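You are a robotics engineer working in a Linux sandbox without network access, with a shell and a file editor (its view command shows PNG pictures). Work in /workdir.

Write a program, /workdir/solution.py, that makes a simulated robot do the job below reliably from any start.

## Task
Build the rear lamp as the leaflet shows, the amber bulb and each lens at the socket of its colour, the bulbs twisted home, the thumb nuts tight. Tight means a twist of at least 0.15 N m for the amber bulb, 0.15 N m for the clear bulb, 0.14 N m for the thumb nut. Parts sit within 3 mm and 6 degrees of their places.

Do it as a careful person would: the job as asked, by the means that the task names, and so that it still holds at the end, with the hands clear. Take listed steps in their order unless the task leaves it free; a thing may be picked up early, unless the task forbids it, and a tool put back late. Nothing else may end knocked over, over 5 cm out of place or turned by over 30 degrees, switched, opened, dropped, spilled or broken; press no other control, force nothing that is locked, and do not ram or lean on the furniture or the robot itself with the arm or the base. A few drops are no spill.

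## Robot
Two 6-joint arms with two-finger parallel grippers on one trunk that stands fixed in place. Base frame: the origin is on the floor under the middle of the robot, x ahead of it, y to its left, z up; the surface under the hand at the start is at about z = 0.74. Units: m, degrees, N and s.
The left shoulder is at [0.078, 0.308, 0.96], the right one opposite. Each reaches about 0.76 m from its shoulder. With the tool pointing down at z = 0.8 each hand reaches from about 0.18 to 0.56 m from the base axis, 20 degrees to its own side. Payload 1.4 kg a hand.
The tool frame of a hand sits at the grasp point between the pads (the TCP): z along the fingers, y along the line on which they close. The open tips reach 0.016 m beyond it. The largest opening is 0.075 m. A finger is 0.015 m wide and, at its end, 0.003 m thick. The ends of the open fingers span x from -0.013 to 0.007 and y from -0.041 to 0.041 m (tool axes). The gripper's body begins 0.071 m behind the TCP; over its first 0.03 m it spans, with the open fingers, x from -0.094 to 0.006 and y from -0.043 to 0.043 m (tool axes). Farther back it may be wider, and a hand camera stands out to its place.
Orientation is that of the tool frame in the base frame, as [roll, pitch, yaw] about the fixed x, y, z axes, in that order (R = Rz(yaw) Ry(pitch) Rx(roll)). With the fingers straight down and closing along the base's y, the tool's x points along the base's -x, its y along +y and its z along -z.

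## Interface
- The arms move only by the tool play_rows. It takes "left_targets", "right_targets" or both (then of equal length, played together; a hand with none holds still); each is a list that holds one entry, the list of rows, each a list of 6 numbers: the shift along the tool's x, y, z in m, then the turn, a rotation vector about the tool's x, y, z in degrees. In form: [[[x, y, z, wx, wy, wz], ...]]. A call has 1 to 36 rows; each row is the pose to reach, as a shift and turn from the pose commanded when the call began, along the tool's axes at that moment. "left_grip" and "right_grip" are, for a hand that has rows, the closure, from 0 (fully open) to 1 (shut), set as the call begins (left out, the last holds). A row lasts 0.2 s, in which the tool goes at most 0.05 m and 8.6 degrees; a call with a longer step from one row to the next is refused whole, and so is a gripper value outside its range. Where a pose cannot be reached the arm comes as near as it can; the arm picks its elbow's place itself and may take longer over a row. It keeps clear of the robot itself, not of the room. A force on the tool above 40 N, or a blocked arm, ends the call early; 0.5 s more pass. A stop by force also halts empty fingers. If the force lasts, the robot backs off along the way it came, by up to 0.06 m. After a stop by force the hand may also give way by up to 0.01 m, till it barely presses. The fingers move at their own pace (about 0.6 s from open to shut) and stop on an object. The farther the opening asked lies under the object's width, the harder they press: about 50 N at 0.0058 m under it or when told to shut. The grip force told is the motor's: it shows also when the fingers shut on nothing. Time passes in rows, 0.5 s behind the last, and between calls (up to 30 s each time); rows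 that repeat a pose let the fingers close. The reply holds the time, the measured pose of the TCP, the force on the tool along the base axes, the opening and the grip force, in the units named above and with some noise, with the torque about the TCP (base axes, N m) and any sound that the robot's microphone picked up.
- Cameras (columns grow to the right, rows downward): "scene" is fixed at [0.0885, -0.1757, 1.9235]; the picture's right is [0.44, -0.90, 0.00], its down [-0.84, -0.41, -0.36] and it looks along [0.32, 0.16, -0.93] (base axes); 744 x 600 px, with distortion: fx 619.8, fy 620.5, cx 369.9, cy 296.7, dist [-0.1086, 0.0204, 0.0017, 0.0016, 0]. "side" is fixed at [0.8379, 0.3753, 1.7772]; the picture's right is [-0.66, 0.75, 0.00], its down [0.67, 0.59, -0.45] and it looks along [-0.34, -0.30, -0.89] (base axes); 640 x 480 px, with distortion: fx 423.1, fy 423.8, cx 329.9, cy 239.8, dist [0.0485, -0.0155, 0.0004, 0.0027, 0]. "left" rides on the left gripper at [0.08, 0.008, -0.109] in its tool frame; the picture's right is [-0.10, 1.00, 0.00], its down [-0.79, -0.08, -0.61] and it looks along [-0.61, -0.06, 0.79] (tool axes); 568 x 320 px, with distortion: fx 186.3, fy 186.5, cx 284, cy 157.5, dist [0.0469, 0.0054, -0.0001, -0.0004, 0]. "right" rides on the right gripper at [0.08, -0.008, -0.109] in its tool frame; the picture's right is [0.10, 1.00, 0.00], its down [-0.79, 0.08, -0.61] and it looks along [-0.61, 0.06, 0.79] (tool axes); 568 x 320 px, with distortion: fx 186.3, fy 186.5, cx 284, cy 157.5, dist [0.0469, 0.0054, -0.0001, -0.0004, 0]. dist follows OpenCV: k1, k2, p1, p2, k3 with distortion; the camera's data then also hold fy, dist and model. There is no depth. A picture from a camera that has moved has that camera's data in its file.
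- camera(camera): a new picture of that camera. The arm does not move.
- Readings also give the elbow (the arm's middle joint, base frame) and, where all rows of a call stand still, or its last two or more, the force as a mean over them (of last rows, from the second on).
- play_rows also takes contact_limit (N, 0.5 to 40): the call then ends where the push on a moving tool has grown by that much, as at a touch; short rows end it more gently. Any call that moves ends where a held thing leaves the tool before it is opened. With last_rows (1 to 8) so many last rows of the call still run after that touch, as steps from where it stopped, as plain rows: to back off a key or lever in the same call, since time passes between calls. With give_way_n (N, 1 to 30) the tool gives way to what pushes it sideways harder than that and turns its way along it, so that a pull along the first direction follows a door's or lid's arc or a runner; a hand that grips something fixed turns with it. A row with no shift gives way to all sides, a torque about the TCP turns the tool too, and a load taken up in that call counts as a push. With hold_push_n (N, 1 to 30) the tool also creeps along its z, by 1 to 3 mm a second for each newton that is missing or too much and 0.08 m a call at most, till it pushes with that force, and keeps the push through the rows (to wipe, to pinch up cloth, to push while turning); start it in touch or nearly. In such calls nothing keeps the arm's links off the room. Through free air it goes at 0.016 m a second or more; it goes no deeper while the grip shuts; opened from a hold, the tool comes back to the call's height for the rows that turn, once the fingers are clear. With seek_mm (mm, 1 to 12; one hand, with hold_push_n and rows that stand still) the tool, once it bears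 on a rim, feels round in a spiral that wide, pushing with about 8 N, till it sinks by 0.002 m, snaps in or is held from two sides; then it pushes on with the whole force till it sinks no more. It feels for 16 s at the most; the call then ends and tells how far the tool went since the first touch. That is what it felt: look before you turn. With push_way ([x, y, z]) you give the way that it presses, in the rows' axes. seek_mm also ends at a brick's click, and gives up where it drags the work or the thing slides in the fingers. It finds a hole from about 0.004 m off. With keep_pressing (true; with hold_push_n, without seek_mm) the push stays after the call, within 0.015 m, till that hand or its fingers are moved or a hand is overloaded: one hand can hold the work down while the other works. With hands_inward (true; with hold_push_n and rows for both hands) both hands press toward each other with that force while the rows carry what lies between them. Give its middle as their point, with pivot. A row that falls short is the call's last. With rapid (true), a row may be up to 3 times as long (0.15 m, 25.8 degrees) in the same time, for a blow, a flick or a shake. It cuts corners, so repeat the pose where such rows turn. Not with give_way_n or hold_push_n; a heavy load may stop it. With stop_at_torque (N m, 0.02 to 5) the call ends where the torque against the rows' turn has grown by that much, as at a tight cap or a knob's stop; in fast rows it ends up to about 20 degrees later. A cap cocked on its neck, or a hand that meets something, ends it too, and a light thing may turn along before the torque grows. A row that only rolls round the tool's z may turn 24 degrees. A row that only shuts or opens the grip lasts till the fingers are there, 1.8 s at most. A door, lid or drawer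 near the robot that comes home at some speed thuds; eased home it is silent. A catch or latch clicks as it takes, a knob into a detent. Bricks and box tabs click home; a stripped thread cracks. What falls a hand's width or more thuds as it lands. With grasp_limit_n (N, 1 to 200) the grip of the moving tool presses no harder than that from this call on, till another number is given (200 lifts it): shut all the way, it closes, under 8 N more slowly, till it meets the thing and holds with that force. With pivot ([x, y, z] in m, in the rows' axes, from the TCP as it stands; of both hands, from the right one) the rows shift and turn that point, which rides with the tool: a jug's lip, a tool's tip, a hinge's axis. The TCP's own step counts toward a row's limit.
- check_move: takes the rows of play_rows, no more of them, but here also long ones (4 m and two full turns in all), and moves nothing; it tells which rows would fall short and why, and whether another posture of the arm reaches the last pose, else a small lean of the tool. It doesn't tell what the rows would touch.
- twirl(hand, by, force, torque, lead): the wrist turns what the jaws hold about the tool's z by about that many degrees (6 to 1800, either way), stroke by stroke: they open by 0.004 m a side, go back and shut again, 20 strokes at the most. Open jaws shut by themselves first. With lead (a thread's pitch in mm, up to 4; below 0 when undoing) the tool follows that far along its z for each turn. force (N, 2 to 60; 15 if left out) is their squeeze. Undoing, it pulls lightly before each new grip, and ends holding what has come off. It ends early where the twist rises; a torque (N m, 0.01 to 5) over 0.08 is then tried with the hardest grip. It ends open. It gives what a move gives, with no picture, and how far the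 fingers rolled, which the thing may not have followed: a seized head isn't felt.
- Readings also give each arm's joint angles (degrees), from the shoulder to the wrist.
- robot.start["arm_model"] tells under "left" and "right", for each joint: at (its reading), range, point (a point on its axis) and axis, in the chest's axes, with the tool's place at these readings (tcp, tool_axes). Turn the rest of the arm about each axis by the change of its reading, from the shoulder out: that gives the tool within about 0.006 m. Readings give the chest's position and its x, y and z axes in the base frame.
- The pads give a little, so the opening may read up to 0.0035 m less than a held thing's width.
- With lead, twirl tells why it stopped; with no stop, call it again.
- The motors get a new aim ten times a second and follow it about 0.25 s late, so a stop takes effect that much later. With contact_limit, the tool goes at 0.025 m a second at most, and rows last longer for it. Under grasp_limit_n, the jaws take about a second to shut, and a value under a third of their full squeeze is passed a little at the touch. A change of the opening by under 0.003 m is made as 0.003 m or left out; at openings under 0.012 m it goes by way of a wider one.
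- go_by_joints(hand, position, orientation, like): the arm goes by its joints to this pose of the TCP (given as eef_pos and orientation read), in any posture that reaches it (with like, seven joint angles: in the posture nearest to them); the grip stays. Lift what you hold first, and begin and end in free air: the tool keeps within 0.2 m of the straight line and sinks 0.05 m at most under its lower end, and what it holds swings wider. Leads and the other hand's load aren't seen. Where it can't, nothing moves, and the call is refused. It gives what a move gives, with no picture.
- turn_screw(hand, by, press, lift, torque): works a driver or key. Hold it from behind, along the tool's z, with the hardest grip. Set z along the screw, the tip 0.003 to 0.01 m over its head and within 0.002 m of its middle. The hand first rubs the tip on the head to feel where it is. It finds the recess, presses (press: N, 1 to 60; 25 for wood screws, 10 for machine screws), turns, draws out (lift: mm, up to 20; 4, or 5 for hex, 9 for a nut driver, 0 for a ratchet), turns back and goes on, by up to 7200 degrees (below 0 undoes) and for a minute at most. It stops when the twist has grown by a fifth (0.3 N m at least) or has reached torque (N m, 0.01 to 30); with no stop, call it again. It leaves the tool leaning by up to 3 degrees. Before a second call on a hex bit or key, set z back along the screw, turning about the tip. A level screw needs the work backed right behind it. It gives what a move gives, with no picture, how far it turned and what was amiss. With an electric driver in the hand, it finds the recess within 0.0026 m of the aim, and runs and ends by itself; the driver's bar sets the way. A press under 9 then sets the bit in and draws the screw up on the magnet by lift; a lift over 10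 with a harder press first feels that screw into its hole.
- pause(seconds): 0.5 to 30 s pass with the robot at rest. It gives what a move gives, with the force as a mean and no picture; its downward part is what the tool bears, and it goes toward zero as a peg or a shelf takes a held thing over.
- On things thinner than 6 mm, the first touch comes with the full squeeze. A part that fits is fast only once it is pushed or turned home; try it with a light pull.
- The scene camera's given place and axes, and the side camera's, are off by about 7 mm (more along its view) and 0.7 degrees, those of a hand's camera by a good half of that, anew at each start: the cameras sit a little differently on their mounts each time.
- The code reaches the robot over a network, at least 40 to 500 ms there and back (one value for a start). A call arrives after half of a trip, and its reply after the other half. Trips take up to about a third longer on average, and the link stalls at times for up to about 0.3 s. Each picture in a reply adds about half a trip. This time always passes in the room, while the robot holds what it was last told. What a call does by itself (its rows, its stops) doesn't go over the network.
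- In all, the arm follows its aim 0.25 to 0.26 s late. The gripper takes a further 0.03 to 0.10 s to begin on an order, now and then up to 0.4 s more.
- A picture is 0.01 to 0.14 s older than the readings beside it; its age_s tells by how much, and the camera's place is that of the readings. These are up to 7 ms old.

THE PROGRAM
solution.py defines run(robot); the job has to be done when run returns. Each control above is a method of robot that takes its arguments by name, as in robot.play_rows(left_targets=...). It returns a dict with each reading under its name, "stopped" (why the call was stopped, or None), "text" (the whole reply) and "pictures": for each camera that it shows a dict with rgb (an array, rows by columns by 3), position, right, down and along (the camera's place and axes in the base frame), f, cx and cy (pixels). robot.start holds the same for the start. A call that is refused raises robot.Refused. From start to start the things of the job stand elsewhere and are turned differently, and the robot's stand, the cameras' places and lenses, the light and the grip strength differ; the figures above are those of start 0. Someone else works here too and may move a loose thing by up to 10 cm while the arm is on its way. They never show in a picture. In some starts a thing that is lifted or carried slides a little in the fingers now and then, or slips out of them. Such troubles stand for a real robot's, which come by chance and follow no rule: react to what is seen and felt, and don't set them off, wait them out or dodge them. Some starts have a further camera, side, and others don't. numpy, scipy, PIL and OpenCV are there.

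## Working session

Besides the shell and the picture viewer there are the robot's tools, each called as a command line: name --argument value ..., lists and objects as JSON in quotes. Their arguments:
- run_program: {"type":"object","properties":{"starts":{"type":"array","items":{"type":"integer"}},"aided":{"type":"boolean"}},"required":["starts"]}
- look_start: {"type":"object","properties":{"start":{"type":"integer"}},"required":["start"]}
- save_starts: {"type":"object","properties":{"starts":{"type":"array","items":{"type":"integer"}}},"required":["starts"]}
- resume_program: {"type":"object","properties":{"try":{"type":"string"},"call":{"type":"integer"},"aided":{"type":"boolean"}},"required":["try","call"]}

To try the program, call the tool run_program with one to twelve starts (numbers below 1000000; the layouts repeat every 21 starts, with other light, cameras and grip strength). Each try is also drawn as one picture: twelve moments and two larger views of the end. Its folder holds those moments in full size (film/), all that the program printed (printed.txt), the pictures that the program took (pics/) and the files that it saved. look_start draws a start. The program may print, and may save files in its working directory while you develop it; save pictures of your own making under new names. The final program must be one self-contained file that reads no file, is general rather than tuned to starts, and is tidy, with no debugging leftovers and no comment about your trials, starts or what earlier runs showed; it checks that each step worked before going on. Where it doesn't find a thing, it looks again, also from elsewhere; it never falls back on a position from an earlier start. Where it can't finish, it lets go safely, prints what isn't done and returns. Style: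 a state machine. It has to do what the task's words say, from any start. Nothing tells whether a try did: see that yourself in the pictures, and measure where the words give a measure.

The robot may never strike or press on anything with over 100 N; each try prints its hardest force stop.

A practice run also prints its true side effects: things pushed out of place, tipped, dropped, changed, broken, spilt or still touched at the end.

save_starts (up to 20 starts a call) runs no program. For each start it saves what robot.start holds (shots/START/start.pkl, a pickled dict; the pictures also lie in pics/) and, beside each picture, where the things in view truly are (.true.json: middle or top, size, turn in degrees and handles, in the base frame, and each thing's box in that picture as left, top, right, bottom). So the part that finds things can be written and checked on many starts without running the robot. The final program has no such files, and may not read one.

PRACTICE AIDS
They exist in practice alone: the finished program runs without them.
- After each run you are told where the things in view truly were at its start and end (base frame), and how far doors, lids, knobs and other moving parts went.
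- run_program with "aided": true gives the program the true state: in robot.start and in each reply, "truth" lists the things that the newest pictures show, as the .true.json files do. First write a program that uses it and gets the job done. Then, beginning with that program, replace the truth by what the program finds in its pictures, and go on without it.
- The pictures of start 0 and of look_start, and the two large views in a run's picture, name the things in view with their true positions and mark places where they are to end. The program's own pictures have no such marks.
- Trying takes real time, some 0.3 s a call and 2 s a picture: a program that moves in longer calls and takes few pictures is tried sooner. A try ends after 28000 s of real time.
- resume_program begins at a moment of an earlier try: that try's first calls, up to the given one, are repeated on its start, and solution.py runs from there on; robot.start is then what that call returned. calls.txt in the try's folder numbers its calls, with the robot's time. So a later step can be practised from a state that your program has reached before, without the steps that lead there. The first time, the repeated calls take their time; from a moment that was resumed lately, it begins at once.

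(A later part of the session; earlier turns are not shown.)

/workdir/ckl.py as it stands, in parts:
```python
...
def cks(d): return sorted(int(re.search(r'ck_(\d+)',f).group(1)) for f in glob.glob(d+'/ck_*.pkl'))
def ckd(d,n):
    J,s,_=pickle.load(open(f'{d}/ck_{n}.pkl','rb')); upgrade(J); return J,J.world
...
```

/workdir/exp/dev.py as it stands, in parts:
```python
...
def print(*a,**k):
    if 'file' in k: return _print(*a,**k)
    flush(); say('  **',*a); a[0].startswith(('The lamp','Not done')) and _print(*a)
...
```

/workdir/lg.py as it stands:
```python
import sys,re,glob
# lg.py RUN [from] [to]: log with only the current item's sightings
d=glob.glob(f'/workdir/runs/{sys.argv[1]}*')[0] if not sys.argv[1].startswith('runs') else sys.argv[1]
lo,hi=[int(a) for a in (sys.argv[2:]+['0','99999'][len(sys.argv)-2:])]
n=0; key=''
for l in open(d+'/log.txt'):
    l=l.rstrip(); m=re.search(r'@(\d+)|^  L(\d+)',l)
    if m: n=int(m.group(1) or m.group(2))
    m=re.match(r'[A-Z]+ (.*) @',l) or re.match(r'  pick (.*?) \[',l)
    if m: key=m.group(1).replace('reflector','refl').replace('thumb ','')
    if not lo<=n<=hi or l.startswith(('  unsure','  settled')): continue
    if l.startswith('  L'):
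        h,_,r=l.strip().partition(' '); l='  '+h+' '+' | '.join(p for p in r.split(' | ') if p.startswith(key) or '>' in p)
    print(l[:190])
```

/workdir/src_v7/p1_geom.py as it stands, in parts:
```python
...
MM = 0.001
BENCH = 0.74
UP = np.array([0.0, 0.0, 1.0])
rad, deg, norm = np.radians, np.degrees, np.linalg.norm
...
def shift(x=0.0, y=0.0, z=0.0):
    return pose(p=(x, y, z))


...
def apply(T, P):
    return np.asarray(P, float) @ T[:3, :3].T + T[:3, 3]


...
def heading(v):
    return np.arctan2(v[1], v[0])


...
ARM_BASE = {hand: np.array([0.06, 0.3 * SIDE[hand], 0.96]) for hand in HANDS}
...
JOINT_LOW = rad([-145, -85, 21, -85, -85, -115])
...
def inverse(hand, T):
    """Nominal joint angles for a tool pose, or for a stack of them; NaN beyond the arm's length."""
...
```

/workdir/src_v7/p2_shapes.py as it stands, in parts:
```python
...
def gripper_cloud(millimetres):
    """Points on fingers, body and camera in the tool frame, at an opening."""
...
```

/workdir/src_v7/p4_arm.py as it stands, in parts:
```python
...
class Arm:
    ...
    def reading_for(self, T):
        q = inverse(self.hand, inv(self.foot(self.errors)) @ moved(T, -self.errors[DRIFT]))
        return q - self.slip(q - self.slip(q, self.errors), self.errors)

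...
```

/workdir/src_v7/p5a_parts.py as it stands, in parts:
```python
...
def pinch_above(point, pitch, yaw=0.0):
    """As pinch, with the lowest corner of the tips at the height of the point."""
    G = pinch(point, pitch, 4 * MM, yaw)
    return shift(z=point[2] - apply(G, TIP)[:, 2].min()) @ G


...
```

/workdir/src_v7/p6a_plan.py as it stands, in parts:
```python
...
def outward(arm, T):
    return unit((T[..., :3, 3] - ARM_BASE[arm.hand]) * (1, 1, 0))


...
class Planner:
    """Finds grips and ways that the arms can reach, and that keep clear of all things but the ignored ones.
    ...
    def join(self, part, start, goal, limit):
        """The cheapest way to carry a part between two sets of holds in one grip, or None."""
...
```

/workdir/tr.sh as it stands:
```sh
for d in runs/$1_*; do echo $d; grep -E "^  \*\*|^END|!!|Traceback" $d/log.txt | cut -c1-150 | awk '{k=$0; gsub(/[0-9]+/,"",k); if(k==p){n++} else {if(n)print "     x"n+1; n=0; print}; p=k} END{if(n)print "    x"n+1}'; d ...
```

run_program --starts '[84,24,25,48,28,31,32,33,35,37,39,40]' --aided true

```text
start 84: the program ran to its end; ended at 1649 s after 795 calls; force stops 0; side effects: none; picture: runs/077_start84/film.png
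truly, at the start (base frame, m): lamp housing middle [0.462, -0.117, 0.764], turned 173.0 degrees; reflector bowl middle [0.479, 0.098, 0.756], turned -64.0 degrees; amber lens middle [0.442, -0.479, 0.759], turned 168.0 degrees; reflector bowl middle [0.584, 0.096, 0.756], turned 13.0 degrees; red lens middle [0.444, -0.245, 0.759], turned 2.0 degrees; reflector bowl middle [0.579, -0.001, 0.756], turned -159.0 degrees; clear lens middle [0.427, -0.356, 0.759], turned -78.0 degrees; blue seal middle [0.65, 0.306, 0.758], turned -89.0 degrees; chrome bezel middle [0.584, -0.371, 0.76], turned -100.0 degrees; amber bulb middle [0.326, 0.207, 0.751], turned 19.0 degrees; clear bulb middle [0.314, 0.299, 0.751], turned 114.0 degrees; clear bulb middle [0.319, 0.421, 0.751], turned 124.0 degrees; thumb nut middle [0.36, -0.216, 0.747], turned -160.0 degrees; thumb nut middle [0.349, -0.401, 0.747], turned 122.0 degrees; bulb block middle [0.383, 0.276, 0.748], turned -90.0 degrees; reflector block middle [0.478, 0.306, 0.747], turned -90.0 degrees
truly, at the end (base frame, m): lamp housing middle [0.404, -0.033, 0.764], turned 120.0 degrees; reflector bowl middle [0.373, 0.035, 0.764], turned -73.0 degrees; amber lens middle [0.448, -0.093, 0.791], turned -132.0 degrees; reflector bowl middle [0.447, -0.093, 0.764], turned -12.0 degrees; red lens middle [0.411, -0.028, 0.791], turned 32.0 degrees; reflector bowl middle [0.41, -0.029, 0.764], turned -157.0 degrees; clear lens middle [0.374, 0.036, 0.791], turned -37.0 degrees; blue seal middle [0.41, -0.029, 0.771], turned -60.0 degrees; chrome bezel middle [0.41, -0.029, 0.779], turned -60.0 degrees; amber bulb middle [0.447, -0.094, 0.777], turned 16.0 degrees; clear bulb middle [0.373, 0.035, 0.777], turned 117.0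 degrees; clear bulb middle [0.41, -0.029, 0.777], turned 105.0 degrees; thumb nut middle [0.341, 0.09, 0.789], turned 116.0 degrees; thumb nut middle [0.479, -0.149, 0.789], turned 142.0 degrees
The lamp is built.
setbacks 0

start 24: the program ran to its end; ended at 1563 s after 795 calls; force stops 0; side effects: none; picture: runs/077_start24/film.png
truly, at the start (base frame, m): lamp housing middle [0.402, -0.055, 0.764], turned 13.0 degrees; reflector bowl middle [0.329, 0.404, 0.756], turned -174.0 degrees; amber lens middle [0.387, -0.555, 0.759], turned -40.0 degrees; reflector bowl middle [0.463, 0.108, 0.756], turned 65.0 degrees; red lens middle [0.454, -0.258, 0.759], turned -87.0 degrees; reflector bowl middle [0.444, 0.3, 0.764], turned -142.0 degrees; clear lens middle [0.438, -0.425, 0.759], turned -81.0 degrees; blue seal middle [0.573, 0.302, 0.758], turned -93.0 degrees; chrome bezel middle [0.555, -0.369, 0.76], turned -93.0 degrees; amber bulb middle [0.271, 0.223, 0.751], turned 36.0 degrees; clear bulb middle [0.331, 0.055, 0.751], turned -77.0 degrees; clear bulb middle [0.333, 0.284, 0.769], turned -90.0 degrees; thumb nut middle [0.435, -0.164, 0.747], turned -153.0 degrees; thumb nut middle [0.325, -0.22, 0.747], turned 174.0 degrees; bulb block middle [0.333, 0.226, 0.748], turned -90.0 degrees; reflector block middle [0.444, 0.3, 0.747], turned -85.0 degrees
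truly, at the end (base frame, m): lamp housing middle [0.382, -0.001, 0.764], turned 36.0 degrees; reflector bowl middle [0.385, -0.008, 0.764], turned 124.0 degrees; amber lens middle [0.326, -0.051, 0.791], turned 76.0 degrees; reflector bowl middle [0.326, -0.051, 0.764], turned 44.0 degrees; red lens middle [0.386, -0.008, 0.791], turned -30.0 degrees; clear lens middle [0.446, 0.036, 0.791], turned -15.0 degrees; blue seal middle [0.386, -0.007, 0.771], turned -144.0 degrees; chrome bezel middle [0.385, -0.008, 0.779], turned 36.0 degrees; amber bulb middle [0.326, -0.05, 0.777], turned -158.0 degrees; clear bulb middle [0.445, 0.037, 0.777], turned -170.0 degrees; clear bulb middle [0.386, -0.007, 0.777], turned 147.0 degrees; thumb nut middle [0.497, 0.075, 0.789], turned -154.0 degrees; thumb nut middle [0.274, -0.088, 0.789], turned -173.0 degrees
The lamp is built.
setbacks 0

start 25: the program ran to its end; ended at 62 s after 28 calls; force stops 0; side effects: none; picture: runs/077_start25/film.png
truly, at the start (base frame, m): lamp housing middle [0.577, -0.109, 0.764], turned -81.0 degrees; reflector bowl middle [0.483, 0.349, 0.756], turned 95.0 degrees; amber lens middle [0.542, -0.589, 0.759], turned 104.0 degrees; reflector bowl middle [0.569, 0.345, 0.756], turned -165.0 degrees; red lens middle [0.49, -0.341, 0.759], turned -173.0 degrees; reflector bowl middle [0.439, -0.111, 0.756], turned -40.0 degrees; clear lens middle [0.562, -0.475, 0.759], turned -85.0 degrees; blue seal middle [0.674, 0.225, 0.758], turned -88.0 degrees; chrome bezel middle [0.711, -0.487, 0.76], turned -107.0 degrees; amber bulb middle [0.424, 0.104, 0.751], turned -74.0 degrees; clear bulb middle [0.426, 0.007, 0.751], turned 123.0 degrees; clear bulb middle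 [0.443, 0.185, 0.751], turned 15.0 degrees; thumb nut middle [0.424, -0.297, 0.747], turned -116.0 degrees; thumb nut middle [0.43, -0.447, 0.747], turned -42.0 degrees; bulb block middle [0.483, 0.176, 0.748], turned -90.0 degrees; reflector block middle [0.578, 0.206, 0.747], turned -90.0 degrees
truly, at the end (base frame, m): lamp housing middle [0.577, -0.109, 0.764], turned -81.0 degrees; reflector bowl middle [0.483, 0.349, 0.756], turned 95.0 degrees; amber lens middle [0.542, -0.589, 0.759], turned 104.0 degrees; reflector bowl middle [0.569, 0.345, 0.756], turned -165.0 degrees; red lens middle [0.49, -0.341, 0.759], turned -173.0 degrees; reflector bowl middle [0.439, -0.111, 0.756], turned -40.0 degrees; clear lens middle [0.562, -0.475, 0.759], turned -85.0 degrees; blue seal middle [0.674, 0.225, 0.758], turned -88.0 degrees; chrome bezel middle [0.711, -0.487, 0.76], turned -107.0 degrees; amber bulb middle [0.424, 0.104, 0.751], turned -74.0 degrees; clear bulb middle [0.426, 0.007, 0.751], turned 123.0 degrees; clear bulb middle [0.443, 0.185, 0.751], turned 15.0 degrees; thumb nut middle [0.424, -0.297, 0.747], turned -116.0 degrees; thumb nut middle [0.43, -0.447, 0.747], turned -42.0 degrees
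  return getattr(self, state.name.lower())()
           ~~~~~~~~~~~~~~~~~~~~~~~~~~~~~~~~~^^
  File "solution.py", line 2506, in calibrate
    w.survey(w.cameras[0])
    ~~~~~~~~^^^^^^^^^^^^^^
  File "solution.py", line 2773, in g
    r=f(self,*a,**k)
  File "solution.py", line 1563, in survey
    overview.cover(P[view.shows(P, 0)], 0, inside=False)
                     ~~~~~~~~~~^^^^^^
  File "solution.py", line 426, in shows
    return inside & (self.blind[i[:, 1], i[:, 0]] == 0)
                     ~~~~~~~~~~^^^^^^^^^^^^^^^^^^
IndexError: index 600 is out of bounds for axis 0 with size 600

setbacks 0

start 48: the program ran to its end; ended at 1807 s after 974 calls; force stops 0; side effects: none; picture: runs/077_start48/film.png
truly, at the start (base frame, m): lamp housing middle [0.631, -0.013, 0.764], turned -75.0 degrees; reflector bowl middle [0.551, 0.389, 0.764], turned -147.0 degrees; amber lens middle [0.416, -0.455, 0.759], turned -106.0 degrees; reflector bowl middle [0.452, 0.473, 0.756], turned -121.0 degrees; red lens middle [0.472, -0.202, 0.759], turned -94.0 degrees; reflector bowl middle [0.498, -0.079, 0.756], turned -81.0 degrees; clear lens middle [0.526, -0.382, 0.759], turned -85.0 degrees; blue seal middle [0.692, 0.356, 0.758], turned -78.0 degrees; chrome bezel middle [0.644, -0.377, 0.76], turned -88.0 degrees; amber bulb middle [0.483, 0.248, 0.751], turned -14.0 degrees; clear bulb middle [0.379, 0.124, 0.751], turned -98.0 degrees; clear bulb middle [0.433, 0.334, 0.769], turned -90.0 degrees; thumb nut middle [0.4, -0.268, 0.747], turned 23.0 degrees; thumb nut middle [0.437, -0.334, 0.747], turned -150.0 degrees; bulb block middle [0.433, 0.276, 0.748], turned -90.0 degrees; reflector block middle [0.546, 0.34, 0.747], turned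 -92.0 degrees
truly, at the end (base frame, m): lamp housing middle [0.455, 0.145, 0.764], turned -121.0 degrees; reflector bowl middle [0.45, 0.148, 0.764], turned 150.0 degrees; amber lens middle [0.488, 0.212, 0.791], turned 3.0 degrees; reflector bowl middle [0.487, 0.212, 0.764], turned 145.0 degrees; red lens middle [0.45, 0.148, 0.791], turned -13.0 degrees; reflector bowl middle [0.412, 0.085, 0.764], turned -49.0 degrees; clear lens middle [0.413, 0.085, 0.791], turned 103.0 degrees; blue seal middle [0.449, 0.148, 0.771], turned -121.0 degrees; chrome bezel middle [0.45, 0.148, 0.779], turned 59.0 degrees; amber bulb middle [0.487, 0.212, 0.777], turned 5.0 degrees; clear bulb middle [0.412, 0.085, 0.777], turned 2.0 degrees; clear bulb middle [0.449, 0.148, 0.777], turned 98.0 degrees; thumb nut middle [0.379, 0.029, 0.789], turned 85.0 degrees; thumb nut middle [0.519, 0.267, 0.789], turned -111.0 degrees
The lamp is built.
setbacks 8

start 28: the program ran to its end; ended at 1527 s after 801 calls; force stops 0; side effects: none; picture: runs/077_start28/film.png
truly, at the start (base frame, m): lamp housing middle [0.479, 0.079, 0.764], turned 126.0 degrees; reflector bowl middle [0.567, 0.587, 0.756], turned -68.0 degrees; amber lens middle [0.626, -0.423, 0.759], turned 86.0 degrees; reflector bowl middle [0.582, 0.36, 0.764], turned -109.0 degrees; red lens middle [0.564, -0.144, 0.759], turned -156.0 degrees; reflector bowl middle [0.448, 0.555, 0.756], turned 31.0 degrees; clear lens middle [0.54, -0.28, 0.759], turned -122.0 degrees; blue seal middle [0.707, 0.415, 0.758], turned -95.0 degrees; chrome bezel middle [0.688, -0.196, 0.76], turned -88.0 degrees; amber bulb middle [0.41, 0.362, 0.751], turned 33.0 degrees; clear bulb middle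 [0.416, 0.277, 0.751], turned 179.0 degrees; clear bulb middle [0.407, 0.466, 0.751], turned 144.0 degrees; thumb nut middle [0.44, -0.129, 0.747], turned 30.0 degrees; thumb nut middle [0.421, -0.191, 0.747], turned -100.0 degrees; bulb block middle [0.483, 0.376, 0.748], turned -90.0 degrees; reflector block middle [0.563, 0.388, 0.747], turned -81.0 degrees
truly, at the end (base frame, m): lamp housing middle [0.437, 0.074, 0.764], turned 72.0 degrees; reflector bowl middle [0.467, 0.142, 0.764], turned -116.0 degrees; amber lens middle [0.421, 0.002, 0.791], turned 112.0 degrees; reflector bowl middle [0.421, 0.002, 0.764], turned -174.0 degrees; red lens middle [0.444, 0.072, 0.791], turned -133.0 degrees; reflector bowl middle [0.444, 0.072, 0.764], turned -38.0 degrees; clear lens middle [0.467, 0.142, 0.791], turned -80.0 degrees; blue seal middle [0.444, 0.072, 0.771], turned -108.0 degrees; chrome bezel middle [0.445, 0.072, 0.779], turned -108.0 degrees; amber bulb middle [0.42, 0.002, 0.777], turned 98.0 degrees; clear bulb middle [0.444, 0.072, 0.777], turned -44.0 degrees; clear bulb middle [0.467, 0.142, 0.777], turned -42.0 degrees; thumb nut middle [0.487, 0.203, 0.789], turned 36.0 degrees; thumb nut middle [0.4, -0.059, 0.789], turned -38.0 degrees
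The lamp is built.
setbacks 0

start 31: the program ran to its end; ended at 14 s after 7 calls; force stops 0; side effects: none; picture: runs/077_start31/film.png
truly, at the start (base frame, m): lamp housing middle [0.582, -0.115, 0.764], turned -102.0 degrees; reflector bowl middle [0.477, 0.173, 0.764], turned 1.0 degrees; amber lens middle [0.394, -0.452, 0.759], turned -86.0 degrees; reflector bowl middle [0.475, 0.405, 0.756], turned -147.0 degrees; red lens middle [0.472, -0.343, 0.759], turned -86.0 degrees; reflector bowl middle [0.353, -0.174, 0.756], turned -147.0 degrees; clear lens middle [0.478, -0.441, 0.759], turned -90.0 degrees; blue seal middle [0.605, 0.237, 0.758], turned -103.0 degrees; chrome bezel middle [0.573, -0.462, 0.76], turned -91.0 degrees; amber bulb middle [0.318, 0.113, 0.751], turned -141.0 degrees; clear bulb middle [0.431, -0.107, 0.751], turned -78.0 degrees; clear bulb middle [0.335, 0.195, 0.751], turned -95.0 degrees; thumb nut middle [0.441, -0.202, 0.747], turned -151.0 degrees; thumb nut middle [0.359, -0.519, 0.747], turned -124.0 degrees; bulb block middle [0.383, 0.176, 0.748], turned -90.0 degrees; reflector block middle [0.475, 0.21, 0.747], turned -92.0 degrees
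truly, at the end (base frame, m): lamp housing middle [0.582, -0.115, 0.764], turned -102.0 degrees; reflector bowl middle [0.477, 0.173, 0.764], turned 1.0 degrees; amber lens middle [0.394, -0.452, 0.759], turned -86.0 degrees; reflector bowl middle [0.475, 0.405, 0.756], turned -147.0 degrees; red lens middle [0.472, -0.343, 0.759], turned -86.0 degrees; reflector bowl middle [0.353, -0.174, 0.756], turned -147.0 degrees; clear lens middle [0.478, -0.441, 0.759], turned -90.0 degrees; blue seal middle [0.605, 0.237, 0.758], turned -103.0 degrees; chrome bezel middle [0.573, -0.462, 0.76], turned -91.0 degrees; amber bulb middle [0.318, 0.113, 0.751], turned -141.0 degrees; clear bulb middle [0.431, -0.107, 0.751], turned -78.0 degrees; clear bulb middle [0.335, 0.195, 0.751], turned -95.0 degrees; thumb nut middle [0.441, -0.202, 0.747], turned -151.0 degrees; thumb nut middle [0.359, -0.519, 0.747], turned -124.0 degrees
, in step
    return getattr(self, state.name.lower())()
           ~~~~~~~~~~~~~~~~~~~~~~~~~~~~~~~~~^^
  File "solution.py", line 2491, in calibrate
    w.survey(camera)
    ~~~~~~~~^^^^^^^^
  File "solution.py", line 2773, in g
    r=f(self,*a,**k)
  File "solution.py", line 1563, in survey
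    overview.cover(P[view.shows(P, 0)], 0, inside=False)
                     ~~~~~~~~~~^^^^^^
  File "solution.py", line 426, in shows
    return inside & (self.blind[i[:, 1], i[:, 0]] == 0)
                     ~~~~~~~~~~^^^^^^^^^^^^^^^^^^
IndexError: index 744 is out of bounds for axis 1 with size 744

setbacks 0

start 32: the program ran to its end; ended at 1918 s after 827 calls; force stops 0; side effects: none; picture: runs/077_start32/film.png
truly, at the start (base frame, m): lamp housing middle [0.585, 0.055, 0.764], turned 9.0 degrees; reflector bowl middle [0.549, 0.421, 0.76], turned -104.0 degrees; amber lens middle [0.57, -0.362, 0.759], turned -87.0 degrees; reflector bowl middle [0.578, 0.302, 0.764], turned 99.0 degrees; red lens middle [0.525, -0.108, 0.759], turned 121.0 degrees; reflector bowl middle [0.509, 0.603, 0.756], turned 109.0 degrees; clear lens middle [0.557, -0.264, 0.759], turned 93.0 degrees; blue seal middle [0.698, 0.437, 0.758], turned -93.0 degrees; chrome bezel middle [0.673, -0.275, 0.76], turned -91.0 degrees; amber bulb middle [0.406, 0.312, 0.751], turned 64.0 degrees; clear bulb middle [0.533, 0.177, 0.751], turned -57.0 degrees; clear bulb middle [0.416, 0.431, 0.751], turned 25.0 degrees; thumb nut middle [0.546, -0.185, 0.747], turned -3.0 degrees; thumb nut middle [0.429, -0.274, 0.747], turned 66.0 degrees; bulb block middle [0.483, 0.376, 0.748], turned -90.0 degrees; reflector block middle [0.578, 0.346, 0.747], turned -99.0 degrees
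truly, at the end (base frame, m): lamp housing middle [0.411, 0.029, 0.764], turned 89.0 degrees; reflector bowl middle [0.417, -0.045, 0.764], turned -160.0 degrees; amber lens middle [0.418, -0.045, 0.791], turned -48.0 degrees; reflector bowl middle [0.418, 0.103, 0.764], turned 73.0 degrees; red lens middle [0.418, 0.03, 0.791], turned -127.0 degrees; reflector bowl middle [0.418, 0.03, 0.764], turned 31.0 degrees; clear lens middle [0.419, 0.103, 0.791], turned 142.0 degrees; blue seal middle [0.417, 0.029, 0.771], turned -91.0 degrees; chrome bezel middle [0.419, 0.028, 0.779], turned -91.0 degrees; amber bulb middle [0.417, -0.045, 0.777], turned 106.0 degrees; clear bulb middle [0.418, 0.029, 0.777], turned 115.0 degrees; clear bulb middle [0.419, 0.103, 0.777], turned 125.0 degrees; thumb nut middle [0.419, 0.167, 0.789], turned 26.0 degrees; thumb nut middle [0.417, -0.109, 0.789], turned 73.0 degrees
The lamp is built.
setbacks 0

start 33: the program ran to its end; ended at 1704 s after 871 calls; force stops 0; side effects: none; picture: runs/077_start33/film.png
truly, at the start (base frame, m): lamp housing middle [0.606, -0.104, 0.764], turned -173.0 degrees; reflector bowl middle [0.45, 0.501, 0.756], turned -88.0 degrees; amber lens middle [0.545, -0.444, 0.759], turned -135.0 degrees; reflector bowl middle [0.701, 0.019, 0.756], turned -122.0 degrees; red lens middle [0.578, -0.244, 0.759], turned -90.0 degrees; reflector bowl middle [0.543, 0.096, 0.756], turned -83.0 degrees; clear lens middle [0.468, -0.316, 0.759], turned -89.0 degrees; blue seal middle [0.696, 0.322, 0.758], turned -98.0 degrees; chrome bezel middle [0.706, -0.386, 0.76], turned -97.0 degrees; amber bulb middle [0.418, 0.225, 0.751], turned -179.0 degrees; clear bulb middle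 [0.45, 0.136, 0.751], turned 97.0 degrees; clear bulb middle [0.425, 0.307, 0.751], turned 73.0 degrees; thumb nut middle [0.561, -0.312, 0.747], turned 140.0 degrees; thumb nut middle [0.422, -0.432, 0.747], turned 2.0 degrees; bulb block middle [0.483, 0.276, 0.748], turned -90.0 degrees; reflector block middle [0.578, 0.306, 0.747], turned -90.0 degrees
truly, at the end (base frame, m): lamp housing middle [0.445, -0.09, 0.764], turned -97.0 degrees; reflector bowl middle [0.446, -0.015, 0.764], turned -163.0 degrees; amber lens middle [0.446, -0.016, 0.791], turned -82.0 degrees; reflector bowl middle [0.43, -0.162, 0.764], turned 151.0 degrees; red lens middle [0.438, -0.089, 0.791], turned -33.0 degrees; reflector bowl middle [0.438, -0.089, 0.764], turned -111.0 degrees; clear lens middle [0.43, -0.163, 0.791], turned -111.0 degrees; blue seal middle [0.438, -0.089, 0.771], turned -96.0 degrees; chrome bezel middle [0.439, -0.09, 0.779], turned -97.0 degrees; amber bulb middle [0.446, -0.015, 0.777], turned 78.0 degrees; clear bulb middle [0.429, -0.162, 0.777], turned 170.0 degrees; clear bulb middle [0.438, -0.089, 0.777], turned 108.0 degrees; thumb nut middle [0.453, 0.048, 0.789], turned 159.0 degrees; thumb nut middle [0.422, -0.226, 0.789], turned 13.0 degrees
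The lamp is built.
setbacks 0

start 35: the program ran to its end; ended at 554 s after 235 calls; force stops 0; side effects: none; picture: runs/077_start35/film.png
truly, at the start (base frame, m): lamp housing middle [0.575, -0.014, 0.764], turned -90.0 degrees; reflector bowl middle [0.453, 0.475, 0.756], turned 128.0 degrees; amber lens middle [0.513, -0.51, 0.759], turned 3.0 degrees; reflector bowl middle [0.531, 0.336, 0.764], turned -83.0 degrees; red lens middle [0.44, -0.117, 0.759], turned -26.0 degrees; reflector bowl middle [0.701, -0.015, 0.756], turned -122.0 degrees; clear lens middle [0.548, -0.348, 0.759], turned 28.0 degrees; blue seal middle [0.697, 0.346, 0.758], turned -63.0 degrees; chrome bezel middle [0.668, -0.385, 0.76], turned -87.0 degrees; amber bulb middle [0.378, 0.235, 0.751], turned -53.0 degrees; clear bulb middle [0.435, 0.021, 0.751], turned 159.0 degrees; clear bulb middle [0.367, 0.351, 0.751], turned -45.0 degrees; thumb nut middle [0.388, -0.271, 0.747], turned 120.0 degrees; thumb nut middle [0.445, -0.452, 0.747], turned -158.0 degrees; bulb block middle [0.433, 0.276, 0.748], turned -90.0 degrees; reflector block middle [0.53, 0.299, 0.747], turned -98.0 degrees
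truly, at the end (base frame, m): lamp housing middle [0.43, -0.056, 0.764], turned -90.0 degrees; reflector bowl middle [0.424, 0.017, 0.764], turned 108.0 degrees; amber lens middle [0.513, -0.51, 0.759], turned 3.0 degrees; reflector bowl middle [0.423, -0.057, 0.764], turned -122.0 degrees; red lens middle [0.424, -0.355, 0.759], turned -56.0 degrees; reflector bowl middle [0.761, -0.038, 0.756], turned -154.0 degrees; clear lens middle [0.548, -0.348, 0.759], turned 28.0 degrees; blue seal middle [0.697, 0.346, 0.758], turned -63.0 degrees; chrome bezel middle [0.668, -0.385, 0.76], turned -87.0 degrees; amber bulb middle [0.378, 0.235, 0.751], turned -53.0 degrees; clear bulb middle [0.613, 0.222, 0.751], turned -63.0 degrees; clear bulb middle [0.367, 0.351, 0.751], turned -45.0 degrees; thumb nut middle [0.388, -0.271, 0.747], turned 120.0 degrees; thumb nut middle [0.445, -0.452, 0.747], turned -158.0 degrees
471, in step
    return getattr(self, state.name.lower())()
           ~~~~~~~~~~~~~~~~~~~~~~~~~~~~~~~~~^^
  File "solution.py", line 2519, in survey
    w.survey(camera)
    ~~~~~~~~^^^^^^^^
  File "solution.py", line 2773, in g
    r=f(self,*a,**k)
  File "solution.py", line 1563, in survey
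    overview.cover(P[view.shows(P, 0)], 0, inside=False)
                     ~~~~~~~~~~^^^^^^
  File "solution.py", line 426, in shows
    return inside & (self.blind[i[:, 1], i[:, 0]] == 0)
                     ~~~~~~~~~~^^^^^^^^^^^^^^^^^^
IndexError: index 480 is out of bounds for axis 0 with size 480

setbacks 2

start 37: the program ran to its end; ended at 1803 s after 930 calls; force stops 0; side effects: none; picture: runs/077_start37/film.png
truly, at the start (base frame, m): lamp housing middle [0.639, -0.003, 0.764], turned -91.0 degrees; reflector bowl middle [0.488, 0.406, 0.756], turned 115.0 degrees; amber lens middle [0.512, -0.443, 0.759], turned 21.0 degrees; reflector bowl middle [0.469, -0.06, 0.756], turned 65.0 degrees; red lens middle [0.562, -0.248, 0.759], turned -4.0 degrees; reflector bowl middle [0.494, 0.105, 0.756], turned -169.0 degrees; clear lens middle [0.554, -0.341, 0.759], turned -94.0 degrees; blue seal middle [0.669, 0.328, 0.758], turned -92.0 degrees; chrome bezel middle [0.701, -0.388, 0.76], turned -96.0 degrees; amber bulb middle [0.491, 0.253, 0.769], turned -92.0 degrees; clear bulb middle [0.424, 0.181, 0.751], turned 140.0 degrees; clear bulb middle [0.42, 0.303, 0.751], turned 139.0 degrees; thumb nut middle [0.547, -0.149, 0.747], turned -106.0 degrees; thumb nut middle [0.486, -0.254, 0.747], turned 125.0 degrees; bulb block middle [0.491, 0.253, 0.748], turned -92.0 degrees; reflector block middle [0.578, 0.306, 0.747], turned -90.0 degrees
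truly, at the end (base frame, m): lamp housing middle [0.448, -0.018, 0.764], turned -102.0 degrees; reflector bowl middle [0.441, -0.017, 0.764], turned 63.0 degrees; amber lens middle [0.457, 0.056, 0.791], turned 80.0 degrees; reflector bowl middle [0.427, -0.089, 0.764], turned -171.0 degrees; red lens middle [0.442, -0.017, 0.791], turned 15.0 degrees; reflector bowl middle [0.457, 0.056, 0.764], turned 146.0 degrees; clear lens middle [0.428, -0.089, 0.791], turned -26.0 degrees; blue seal middle [0.441, -0.016, 0.771], turned -102.0 degrees; chrome bezel middle [0.442, -0.017, 0.779], turned -102.0 degrees; amber bulb middle [0.456, 0.056, 0.777], turned 67.0 degrees; clear bulb middle [0.426, -0.089, 0.777], turned 93.0 degrees; clear bulb middle [0.441, -0.016, 0.777], turned 104.0 degrees; thumb nut middle [0.413, -0.151, 0.789], turned -103.0 degrees; thumb nut middle [0.469, 0.119, 0.789], turned 137.0 degrees
The lamp is built.
setbacks 1

start 39: the program ran to its end; ended at 1675 s after 810 calls; force stops 0; side effects: none; picture: runs/077_start39/film.png
truly, at the start (base frame, m): lamp housing middle [0.579, 0.083, 0.764], turned -125.0 degrees; reflector bowl middle [0.557, 0.44, 0.764], turned 59.0 degrees; amber lens middle [0.446, -0.355, 0.759], turned 157.0 degrees; reflector bowl middle [0.559, 0.608, 0.756], turned 121.0 degrees; red lens middle [0.524, -0.15, 0.759], turned -74.0 degrees; reflector bowl middle [0.569, 0.323, 0.764], turned 9.0 degrees; clear lens middle [0.537, -0.248, 0.759], turned -92.0 degrees; blue seal middle [0.668, 0.44, 0.758], turned -92.0 degrees; chrome bezel middle [0.68, -0.281, 0.76], turned -76.0 degrees; amber bulb middle [0.379, 0.437, 0.751], turned -55.0 degrees; clear bulb middle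 [0.386, 0.342, 0.751], turned 91.0 degrees; clear bulb middle [0.379, 0.521, 0.751], turned 117.0 degrees; thumb nut middle [0.432, -0.103, 0.747], turned -102.0 degrees; thumb nut middle [0.404, -0.155, 0.747], turned 28.0 degrees; bulb block middle [0.433, 0.376, 0.748], turned -90.0 degrees; spark plug carton middle [0.463, -0.741, 0.751], turned -86.0 degrees
truly, at the end (base frame, m): lamp housing middle [0.444, 0.12, 0.764], turned -114.0 degrees; reflector bowl middle [0.438, 0.123, 0.764], turned 18.0 degrees; amber lens middle [0.468, 0.191, 0.791], turned -166.0 degrees; reflector bowl middle [0.408, 0.055, 0.764], turned 77.0 degrees; red lens middle [0.438, 0.123, 0.791], turned -48.0 degrees; reflector bowl middle [0.467, 0.191, 0.764], turned -2.0 degrees; clear lens middle [0.409, 0.055, 0.791], turned -49.0 degrees; blue seal middle [0.438, 0.123, 0.771], turned -114.0 degrees; chrome bezel middle [0.439, 0.123, 0.779], turned -114.0 degrees; amber bulb middle [0.468, 0.191, 0.777], turned 142.0 degrees; clear bulb middle [0.438, 0.123, 0.777], turned 32.0 degrees; clear bulb middle [0.408, 0.056, 0.777], turned -19.0 degrees; thumb nut middle [0.494, 0.25, 0.789], turned -75.0 degrees; thumb nut middle [0.382, -0.003, 0.789], turned 21.0 degrees
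The lamp is built.
setbacks 2

start 40: the program ran to its end; ended at 1606 s after 848 calls; force stops 0; side effects: none; picture: runs/077_start40/film.png
truly, at the start (base frame, m): lamp housing middle [0.692, 0.0, 0.764], turned -91.0 degrees; reflector bowl middle [0.478, 0.437, 0.756], turned 155.0 degrees; amber lens middle [0.548, -0.528, 0.759], turned 31.0 degrees; reflector bowl middle [0.593, 0.26, 0.764], turned -118.0 degrees; red lens middle [0.562, -0.236, 0.759], turned -61.0 degrees; reflector bowl middle [0.48, -0.011, 0.756], turned -21.0 degrees; clear lens middle [0.562, -0.364, 0.759], turned -25.0 degrees; blue seal middle [0.712, 0.371, 0.758], turned -85.0 degrees; chrome bezel middle [0.696, -0.381, 0.76], turned -91.0 degrees; amber bulb middle [0.447, 0.085, 0.751], turned -75.0 degrees; clear bulb middle [0.603, 0.161, 0.751], turned 28.0 degrees; clear bulb middle [0.431, 0.363, 0.751], turned -39.0 degrees; thumb nut middle [0.481, -0.169, 0.747], turned -81.0 degrees; thumb nut middle [0.477, -0.368, 0.747], turned 11.0 degrees; bulb block middle [0.483, 0.276, 0.748], turned -90.0 degrees; reflector block middle [0.594, 0.347, 0.747], turned -91.0 degrees
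truly, at the end (base frame, m): lamp housing middle [0.453, -0.121, 0.764], turned -98.0 degrees; reflector bowl middle [0.456, -0.047, 0.764], turned 89.0 degrees; amber lens middle [0.457, -0.047, 0.791], turned 103.0 degrees; reflector bowl middle [0.446, -0.12, 0.764], turned -164.0 degrees; red lens middle [0.447, -0.121, 0.791], turned -42.0 degrees; reflector bowl middle [0.435, -0.193, 0.764], turned -38.0 degrees; clear lens middle [0.436, -0.194, 0.791], turned 87.0 degrees; blue seal middle [0.446, -0.12, 0.771], turned -98.0 degrees; chrome bezel middle [0.446, -0.12, 0.779], turned -99.0 degrees; amber bulb middle [0.456, -0.046, 0.777], turned 36.0 degrees; clear bulb middle [0.435, -0.193, 0.777], turned -173.0 degrees; clear bulb middle [0.446, -0.12, 0.777], turned 86.0 degrees; thumb nut middle [0.466, 0.017, 0.789], turned -50.0 degrees; thumb nut middle [0.426, -0.256, 0.789], turned 13.0 degrees
The lamp is built.
setbacks 0
```

```bash
cd /workdir; sh tr.sh 077 | cut -c1-120 | grep -v "lamp is built" | paste -s -d' ' | sed 's/runs\//\n/g'; grep -n "pick reflector" runs/077_start35/log.txt; python3 lg.py runs/077_start35 190 240 | cut -c1-150 | head -40
```

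```text
077_start24 END END calls 795 t 1563.0 real 1699 cpu 137 setbacks 0 
077_start25 Traceback (most recent call last): END CALIBRATE calls 28 t 61.4 real 42 cpu 7 setbacks 0 
077_start28 END END calls 801 t 1527.4 real 1613 cpu 122 setbacks 0 
077_start31 Traceback (most recent call last): END CALIBRATE calls 7 t 12.9 real 6 cpu 1 setbacks 0 
077_start32 END END calls 827 t 1917.8 real 1902 cpu 135 setbacks 0 
077_start33 END END calls 871 t 1704.0 real 1719 cpu 135 setbacks 0 
077_start35   ** fetch: the grip on the reflector is 0 mm wide      x2 Traceback (most recent call last): END SURVEY calls 235 t 553.1 real 514 cpu 112 setbacks 2 
077_start37   ** haul: the thumb nut is not where it was END END calls 930 t 1802.8 real 1773 cpu 147 setbacks 1 
077_start39   ** fit: there is no way to bring the reflector to its seat      x2 END END calls 810 t 1674.4 real 1762 cpu 121 setbacks 2 
077_start40 END END calls 848 t 1605.6 real 1700 cpu 130 setbacks 0 
077_start48   ** fit: the housing is not where it was      x2   ** fit: there is no way to bring the amber lens to its seat      x4   ** fetch: the thumb nut is not where it was   ** turn: no hand can turn the thumb nut END END calls 974 t 1807.3 real 1761 cpu 154 setbacks 8 
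077_start84 END END calls 795 t 1649.4 real 1713 cpu 114 setbacks 0
76:  pick reflector [453.4 477.1 756.1] left cost 1.8 lean 5 pitch 5 -> [422.7  22.2 751.1]
93:  pick reflector [530.7 338.4 764. ] left cost 2.0 lean 15 pitch 15 -> [422.  -54.  751.2]
110:  pick reflector [699.4 -12.8 755.9] right cost 10.7 lean 57 pitch 57 -> [ 554. -174.  740.]
122:  pick reflector [717.   -8.8 756. ] left cost 17.1 lean 60 pitch 60 -> [ 554. -114.  740.]
  L190 refl 0.56~0.57/196e[-1,2,0]
  L192 refl? 0.34>0.49/99e[-1,2,0]
  L194 refl 0.49~0.50/205e[-2,3,0]
  shut 0.0 21.6 z39
  ** fetch: the grip on the reflector is 0 mm wide
RECOVER reflector @199 t458
SURVEY reflector @201 t461
INSPECT reflector @201 t461
  L206 refl 0.55>0.68/137e[-5,3,0]
FETCH reflector @206 t468
  pick reflector [717.   -8.8 756. ] left cost 17.1 lean 60 pitch 60 -> [ 554. -114.  740.]
  L213 refl 0.62~0.50/194e[-2,4,0]
  L215 refl 0.71~0.67/115e[-2,4,0]
  shut 0.0 30.2 z40
  ** fetch: the grip on the reflector is 0 mm wide
RECOVER reflector @220 t508
SURVEY reflector @222 t512
INSPECT reflector @222 t512
  L228 refl? 0.17>0.49/104e[-41,30,0]
  L230 refl? 0.25>0.37/122e[-41,30,0]
  L232 refl? 0.20>0.41/75e[-41,30,0]
SURVEY reflector @232 t543
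  survey scene [ 334. -602.  586.] leaflet  | reflector block  | bulb block  | reflector LOST
Traceback (most recent call last):
  File "solution.py", line 2851, in drive
    state=J.step(state); flush()
  File "solution.py", line 2471, in step
    return getattr(self, state.name.lower())()
           ~~~~~~~~~~~~~~~~~~~~~~~~~~~~~~~~~^^
  File "solution.py", line 2519, in survey
    w.survey(camera)
    ~~~~~~~~^^^^^^^^
  File "solution.py", line 2773, in g
    r=f(self,*a,**k)
  File "solution.py", line 1563, in survey
    overview.cover(P[view.shows(P, 0)], 0, inside=False)
                     ~~~~~~~~~~^^^^^^
  File "solution.py", line 426, in shows
    return inside & (self.blind[i[:, 1], i[:, 0]] == 0)
                     ~~~~~~~~~~^^^^^^^^^^^^^^^^^^
```

```bash
cd /workdir && awk '$1>=193 && $1<=199 || $1>=214 && $1<=220' runs/077_start35/trace.txt | cut -c1-150; sed -n 108,122p runs/077_start35/log.txt | grep -i "settled\|pick"; grep -n "^BOWL\|^FINGER\|^TIP" -A2 src/p2_shapes.py src/p1_geom.py | cut -c1-200; python3 ml.py runs/077_start35 400,100,760,400 190 192 194 206 213 215
```

```text
193 r glide rise tcp [682.2 -16.6 100.4] inH [-38.2 260.1 100.4] lag  w 69.5 0.0 [-0.2 -0.6 -3. ] 0.04
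195 r glide pick_up tcp [687.7 -14.9  46.1] inH [-39.8 265.6  46. ] lag  w 69.5 0.2 [-3.9 -2.1  2.3] 0.01
196 r settle pick_up tcp [683.9 -17.3  39.1] inH [-37.4 261.8  39. ] lag  w 69.5 0.1 [-8.2 -5.2  2.2] 0.07
197 r shut pick_up tcp [684.1 -18.1  38.4] inH [-36.7 262.   38.3] lag  w 36.1 0.1 [-3.4 -1.4  0.8] 0.02
198 r shut pick_up tcp [684.4 -18.2  38.6] inH [-36.6 262.3  38.5] lag  w 0.0 21.3 [-0.8 -0.4  1.2] 0.01
199 r shut pick_up tcp [684.7 -18.5  38.9] inH [-36.2 262.6  38.8] lag  w 0.0 21.6 [ 0.5 -0.5 -0.3] -0.04
214 l glide pick_up tcp [696.7   2.9  58.8] inH [-58.1 275.8  58.7] lag  w 68.1 0.0 [-10.6   3.4   2.1] 0.08
216 l glide pick_up tcp [694.9   5.2  30.1] inH [-60.3 274.   30. ] lag  w 68.1 0.1 [-6.3  2.   1.9] -0.01
217 l settle pick_up tcp [697.3   3.6  33.8] inH [-58.6 276.4  33.7] lag  w 68.1 0.2 [-5.6  3.7  2.4] -0.04
218 l settle pick_up tcp [699.1   2.8  39.8] inH [-57.9 278.1  39.7] lag  w 68.1 0.0 [-6.5  3.3  2.1] -0.05
219 l shut pick_up tcp [699.    3.1  39.6] inH [-58.2 278.   39.5] lag  w 0.0 30.7 [ 1.  -1.2  0.5] -0.02
220 l shut pick_up tcp [699.2   3.4  39.9] inH [-58.4 278.3  39.8] lag  w 0.0 30.2 [ 0.8 -0.4  0.8] -0.03
  pick reflector [699.4 -12.8 755.9] right cost 10.7 lean 57 pitch 57 -> [ 554. -174.  740.]
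  settled [-0.4 -0.2  1. ] 1
  pick reflector [717.   -8.8 756. ] left cost 17.1 lean 60 pitch 60 -> [ 554. -114.  740.]
src/p2_shapes.py:143:BOWL = [(15, 0), (22, 22.9), (27, 23), (27, 32)]
src/p2_shapes.py-144-BORE = [(11.5, 0), (15, 1), (22, 23), (23.5, 32)]
src/p2_shapes.py-145-RIM = [(24.4, 31.3, ANY, True), (26.9, 31.3, SHINY, False)]
--
src/p2_shapes.py:170:FINGER = np.array([(16, -7, 2.2), (8, -13, 3.8), (0, -19, 6), (-10, -28, 8.5), (-20, -38, 11), (-30, -47, 14.5),
src/p2_shapes.py-171-                   (-40, -57, 18.5), (-50, -72, 24), (-58, -94, 28), (-71, -94, 28)]) * MM
src/p2_shapes.py:172:FINGER_FRONT = 6.5 * MM
src/p2_shapes.py:173:TIP = np.array([(FINGER_FRONT, 0, FINGER[0, 0]), (FINGER[0, 1], 0, FINGER[0, 0])])
src/p2_shapes.py-174-
src/p2_shapes.py-175-
```

```bash
cd /workdir && grep -n "JOINT_LOW\|ELBOW_BEND\|ARM_BASE =\|UPPER_ARM" src/p1_geom.py | head; sed -n 176,214p src/p2_shapes.py; cat > t39.py <<'EOF'
from ckl import *
for d,n in (('runs/070_start20',119),('runs/074_start41',127),('runs/077_start35',184)):
  J,w=ckd(d,max(c for c in cks(d) if c<=n))
  p=[r for r in w.reflectors if r.status<3][0]
  pl=Planner(w,p)
  for a in w.arms:
    out=outward(a,p.T); yaw=heading(out); o=[]
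    for h in (21.5,24,26):
      for pit in (57,60,62,64):
        T=pinch_above(p.T[:3,3]+UP*h*MM,pit,yaw)
        cl=apply(T,gripper_cloud(68))[:,2].min()-BENCH
        # margin: how much farther with elbow room 12 / 5 deg
        ms=[]
        for room in (12,5):
            ds=np.arange(-30,30.)
            TT=np.array([shift(*out*x*MM)@T for x in ds]); q=a.reading_for(TT); tr=inverse(a.hand,TT)
            ok=np.minimum(q,tr)[:,2]-JOINT_LOW[2]>rad(room); ms.append(int(ds[ok].max()) if ok.any() else None)
        o.append(f'h{h} p{pit}: cl{cl*1e3:.0f} m{ms[0]}/{ms[1]}')
    print(d[5:],a.hand,round(norm((p.T[:3,3]-ARM_BASE[a.hand])[:2])*1e3),' | '.join(o))
EOF
python3 t39.py
```

```text
127:ARM_BASE = {hand: np.array([0.06, 0.3 * SIDE[hand], 0.96]) for hand in HANDS}
128:SHOULDER, UPPER_ARM, FOREARM, WRIST, ELBOW_BEND = 0.02, 0.264, 0.25224, 0.074, rad(13.763)
130:JOINT_LOW = rad([-145, -85, 21, -85, -85, -115])
139:    elbow = shoulder + (R @ rot_y(q[1]))[:, 2] * UPPER_ARM
140:    pitch = elbow + (R @ rot_y(q[1] + q[2] - ELBOW_BEND))[:, 2] * FOREARM
157:    c = (x * x + z * z - UPPER_ARM ** 2 - FOREARM ** 2) / (2 * UPPER_ARM * FOREARM)
159:    lift = np.arctan2(x, z) - np.arctan2(FOREARM * np.sin(bend), UPPER_ARM + FOREARM * c)
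160:    elbow = bend + ELBOW_BEND
def finger_corners(width, sign):
    return np.array([[(x, sign * (width / 2 + t), z) for x in (FINGER_FRONT, back) for t in (0, thick)]
                     for z, back, thick in FINGER])


@functools.cache
def gripper_cloud(millimetres):
    """Points on fingers, body and camera in the tool frame, at an opening."""
    camera = pose(rot_y(-np.arctan2(0.61, 0.79)), (0.08, 0, -0.109))
    points = [box((-94, 6), (-45, 45), (-101, -71), 15), box((-74, -14), (-30, 30), (-170, -110), 20),
              apply(camera, box((-10, 10), (-26, 26), (-21, 0), 11)), box((0, 60), (-10, 10), (-135, -120), 20)]
    for z in np.r_[16:-12:-4, -12:-72:-10] * MM:
        back, thick = (np.interp(-z, -FINGER[:, 0], FINGER[:, k]) for k in (1, 2))
        xs = np.linspace(back, FINGER_FRONT, 4 if z > -0.02 else 7)
        points.append([(x, sign * (millimetres * MM / 2 + t), z) for x in xs for t in (0, thick) for sign in (1, -1)])
    return np.vstack(points)


class Fingers:
    """The outline that the open fingers show to their own camera, in the tool frame: up the outer edge, over the
    tip and down the inner edge, as x, distance from the pad's face and z (mm)."""
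    CORNERS = np.array([(6.5, 15.1, -30), (6.5, 7.5, -12), (6.5, 5.1, 1.1), (6.5, 2.8, 14), (5.2, 3.2, 16.5),
                        (6.9, 0, 14.1), (-3.3, 0, 14.7), (-13, 0.5, 8), (-28, 1.1, -10), (-47, 2.6, -30)]) * MM
    clear = True

    def __init__(self):
        found = []
        for sign in (1, -1):
            for i, (a, b) in enumerate(itertools.pairwise((self.CORNERS + (0, OPENING / 2, 0)) * (1, sign, 1))):
                n = int(np.ceil(norm(b - a) / (2 * MM)))
                out = (1, 0, 1) if i == 4 else (0, sign if i < 4 else -sign, 0)
                points = a + np.outer((np.arange(n) + 0.5) / n, b - a)
                found.append(edge_set(points, np.tile((b - a) / n, (n, 1)), np.tile(out, (n, 1)), DARK))
        self.outline = np.vstack(found)

    def edges(self, eye):
        return self.outline


070_start20 left 711 h21.5 p57: cl16 m-10/-6 | h21.5 p60: cl7 m-1/3 | h21.5 p62: cl2 m4/8 | h21.5 p64: cl-4 m9/13 | h24 p57: cl18 m-10/-6 | h24 p60: cl10 m-1/3 | h24 p62: cl4 m4/8 | h24 p64: cl-2 m9/13 | h26 p57: cl20 m-10/-6 | h26 p60: cl12 m-1/3 | h26 p62: cl6 m4/8 | h26 p64: cl0 m9/13
070_start20 right 725 h21.5 p57: cl16 m-10/-5 | h21.5 p60: cl7 m-1/3 | h21.5 p62: cl2 m4/8 | h21.5 p64: cl-4 m9/13 | h24 p57: cl18 m-9/-5 | h24 p60: cl10 m-1/3 | h24 p62: cl4 m4/9 | h24 p64: cl-2 m9/13 | h26 p57: cl20 m-9/-5 | h26 p60: cl12 m-1/3 | h26 p62: cl6 m4/9 | h26 p64: cl0 m9/14
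074_start41 left 714 h21.5 p57: cl16 m-11/-6 | h21.5 p60: cl8 m-2/2 | h21.5 p62: cl2 m3/7 | h21.5 p64: cl-4 m8/12 | h24 p57: cl19 m-11/-6 | h24 p60: cl10 m-2/2 | h24 p62: cl4 m3/8 | h24 p64: cl-1 m8/12 | h26 p57: cl21 m-11/-6 | h26 p60: cl12 m-2/2 | h26 p62: cl6 m3/8 | h26 p64: cl1 m8/13
074_start41 right 722 h21.5 p57: cl16 m-6/-2 | h21.5 p60: cl8 m2/7 | h21.5 p62: cl2 m8/12 | h21.5 p64: cl-4 m12/17 | h24 p57: cl19 m-6/-2 | h24 p60: cl10 m2/7 | h24 p62: cl4 m8/12 | h24 p64: cl-1 m13/17 | h26 p57: cl21 m-6/-2 | h26 p60: cl12 m3/7 | h26 p62: cl6 m8/12 | h26 p64: cl1 m13/17
077_start35 left 712 h21.5 p57: cl16 m-3/2 | h21.5 p60: cl8 m6/10 | h21.5 p62: cl2 m11/16 | h21.5 p64: cl-4 m16/20 | h24 p57: cl19 m-3/2 | h24 p60: cl10 m6/10 | h24 p62: cl4 m11/16 | h24 p64: cl-1 m16/21 | h26 p57: cl21 m-3/2 | h26 p60: cl12 m6/11 | h26 p62: cl6 m11/16 | h26 p64: cl1 m16/21
077_start35 right 701 h21.5 p57: cl16 m6/10 | h21.5 p60: cl8 m14/18 | h21.5 p62: cl2 m19/24 | h21.5 p64: cl-4 m24/28 | h24 p57: cl19 m6/10 | h24 p60: cl10 m14/19 | h24 p62: cl4 m19/24 | h24 p64: cl-1 m24/29 | h26 p57: cl21 m6/10 | h26 p60: cl12 m14/19 | h26 p62: cl6 m20/24 | h26 p64: cl1 m24/29
```

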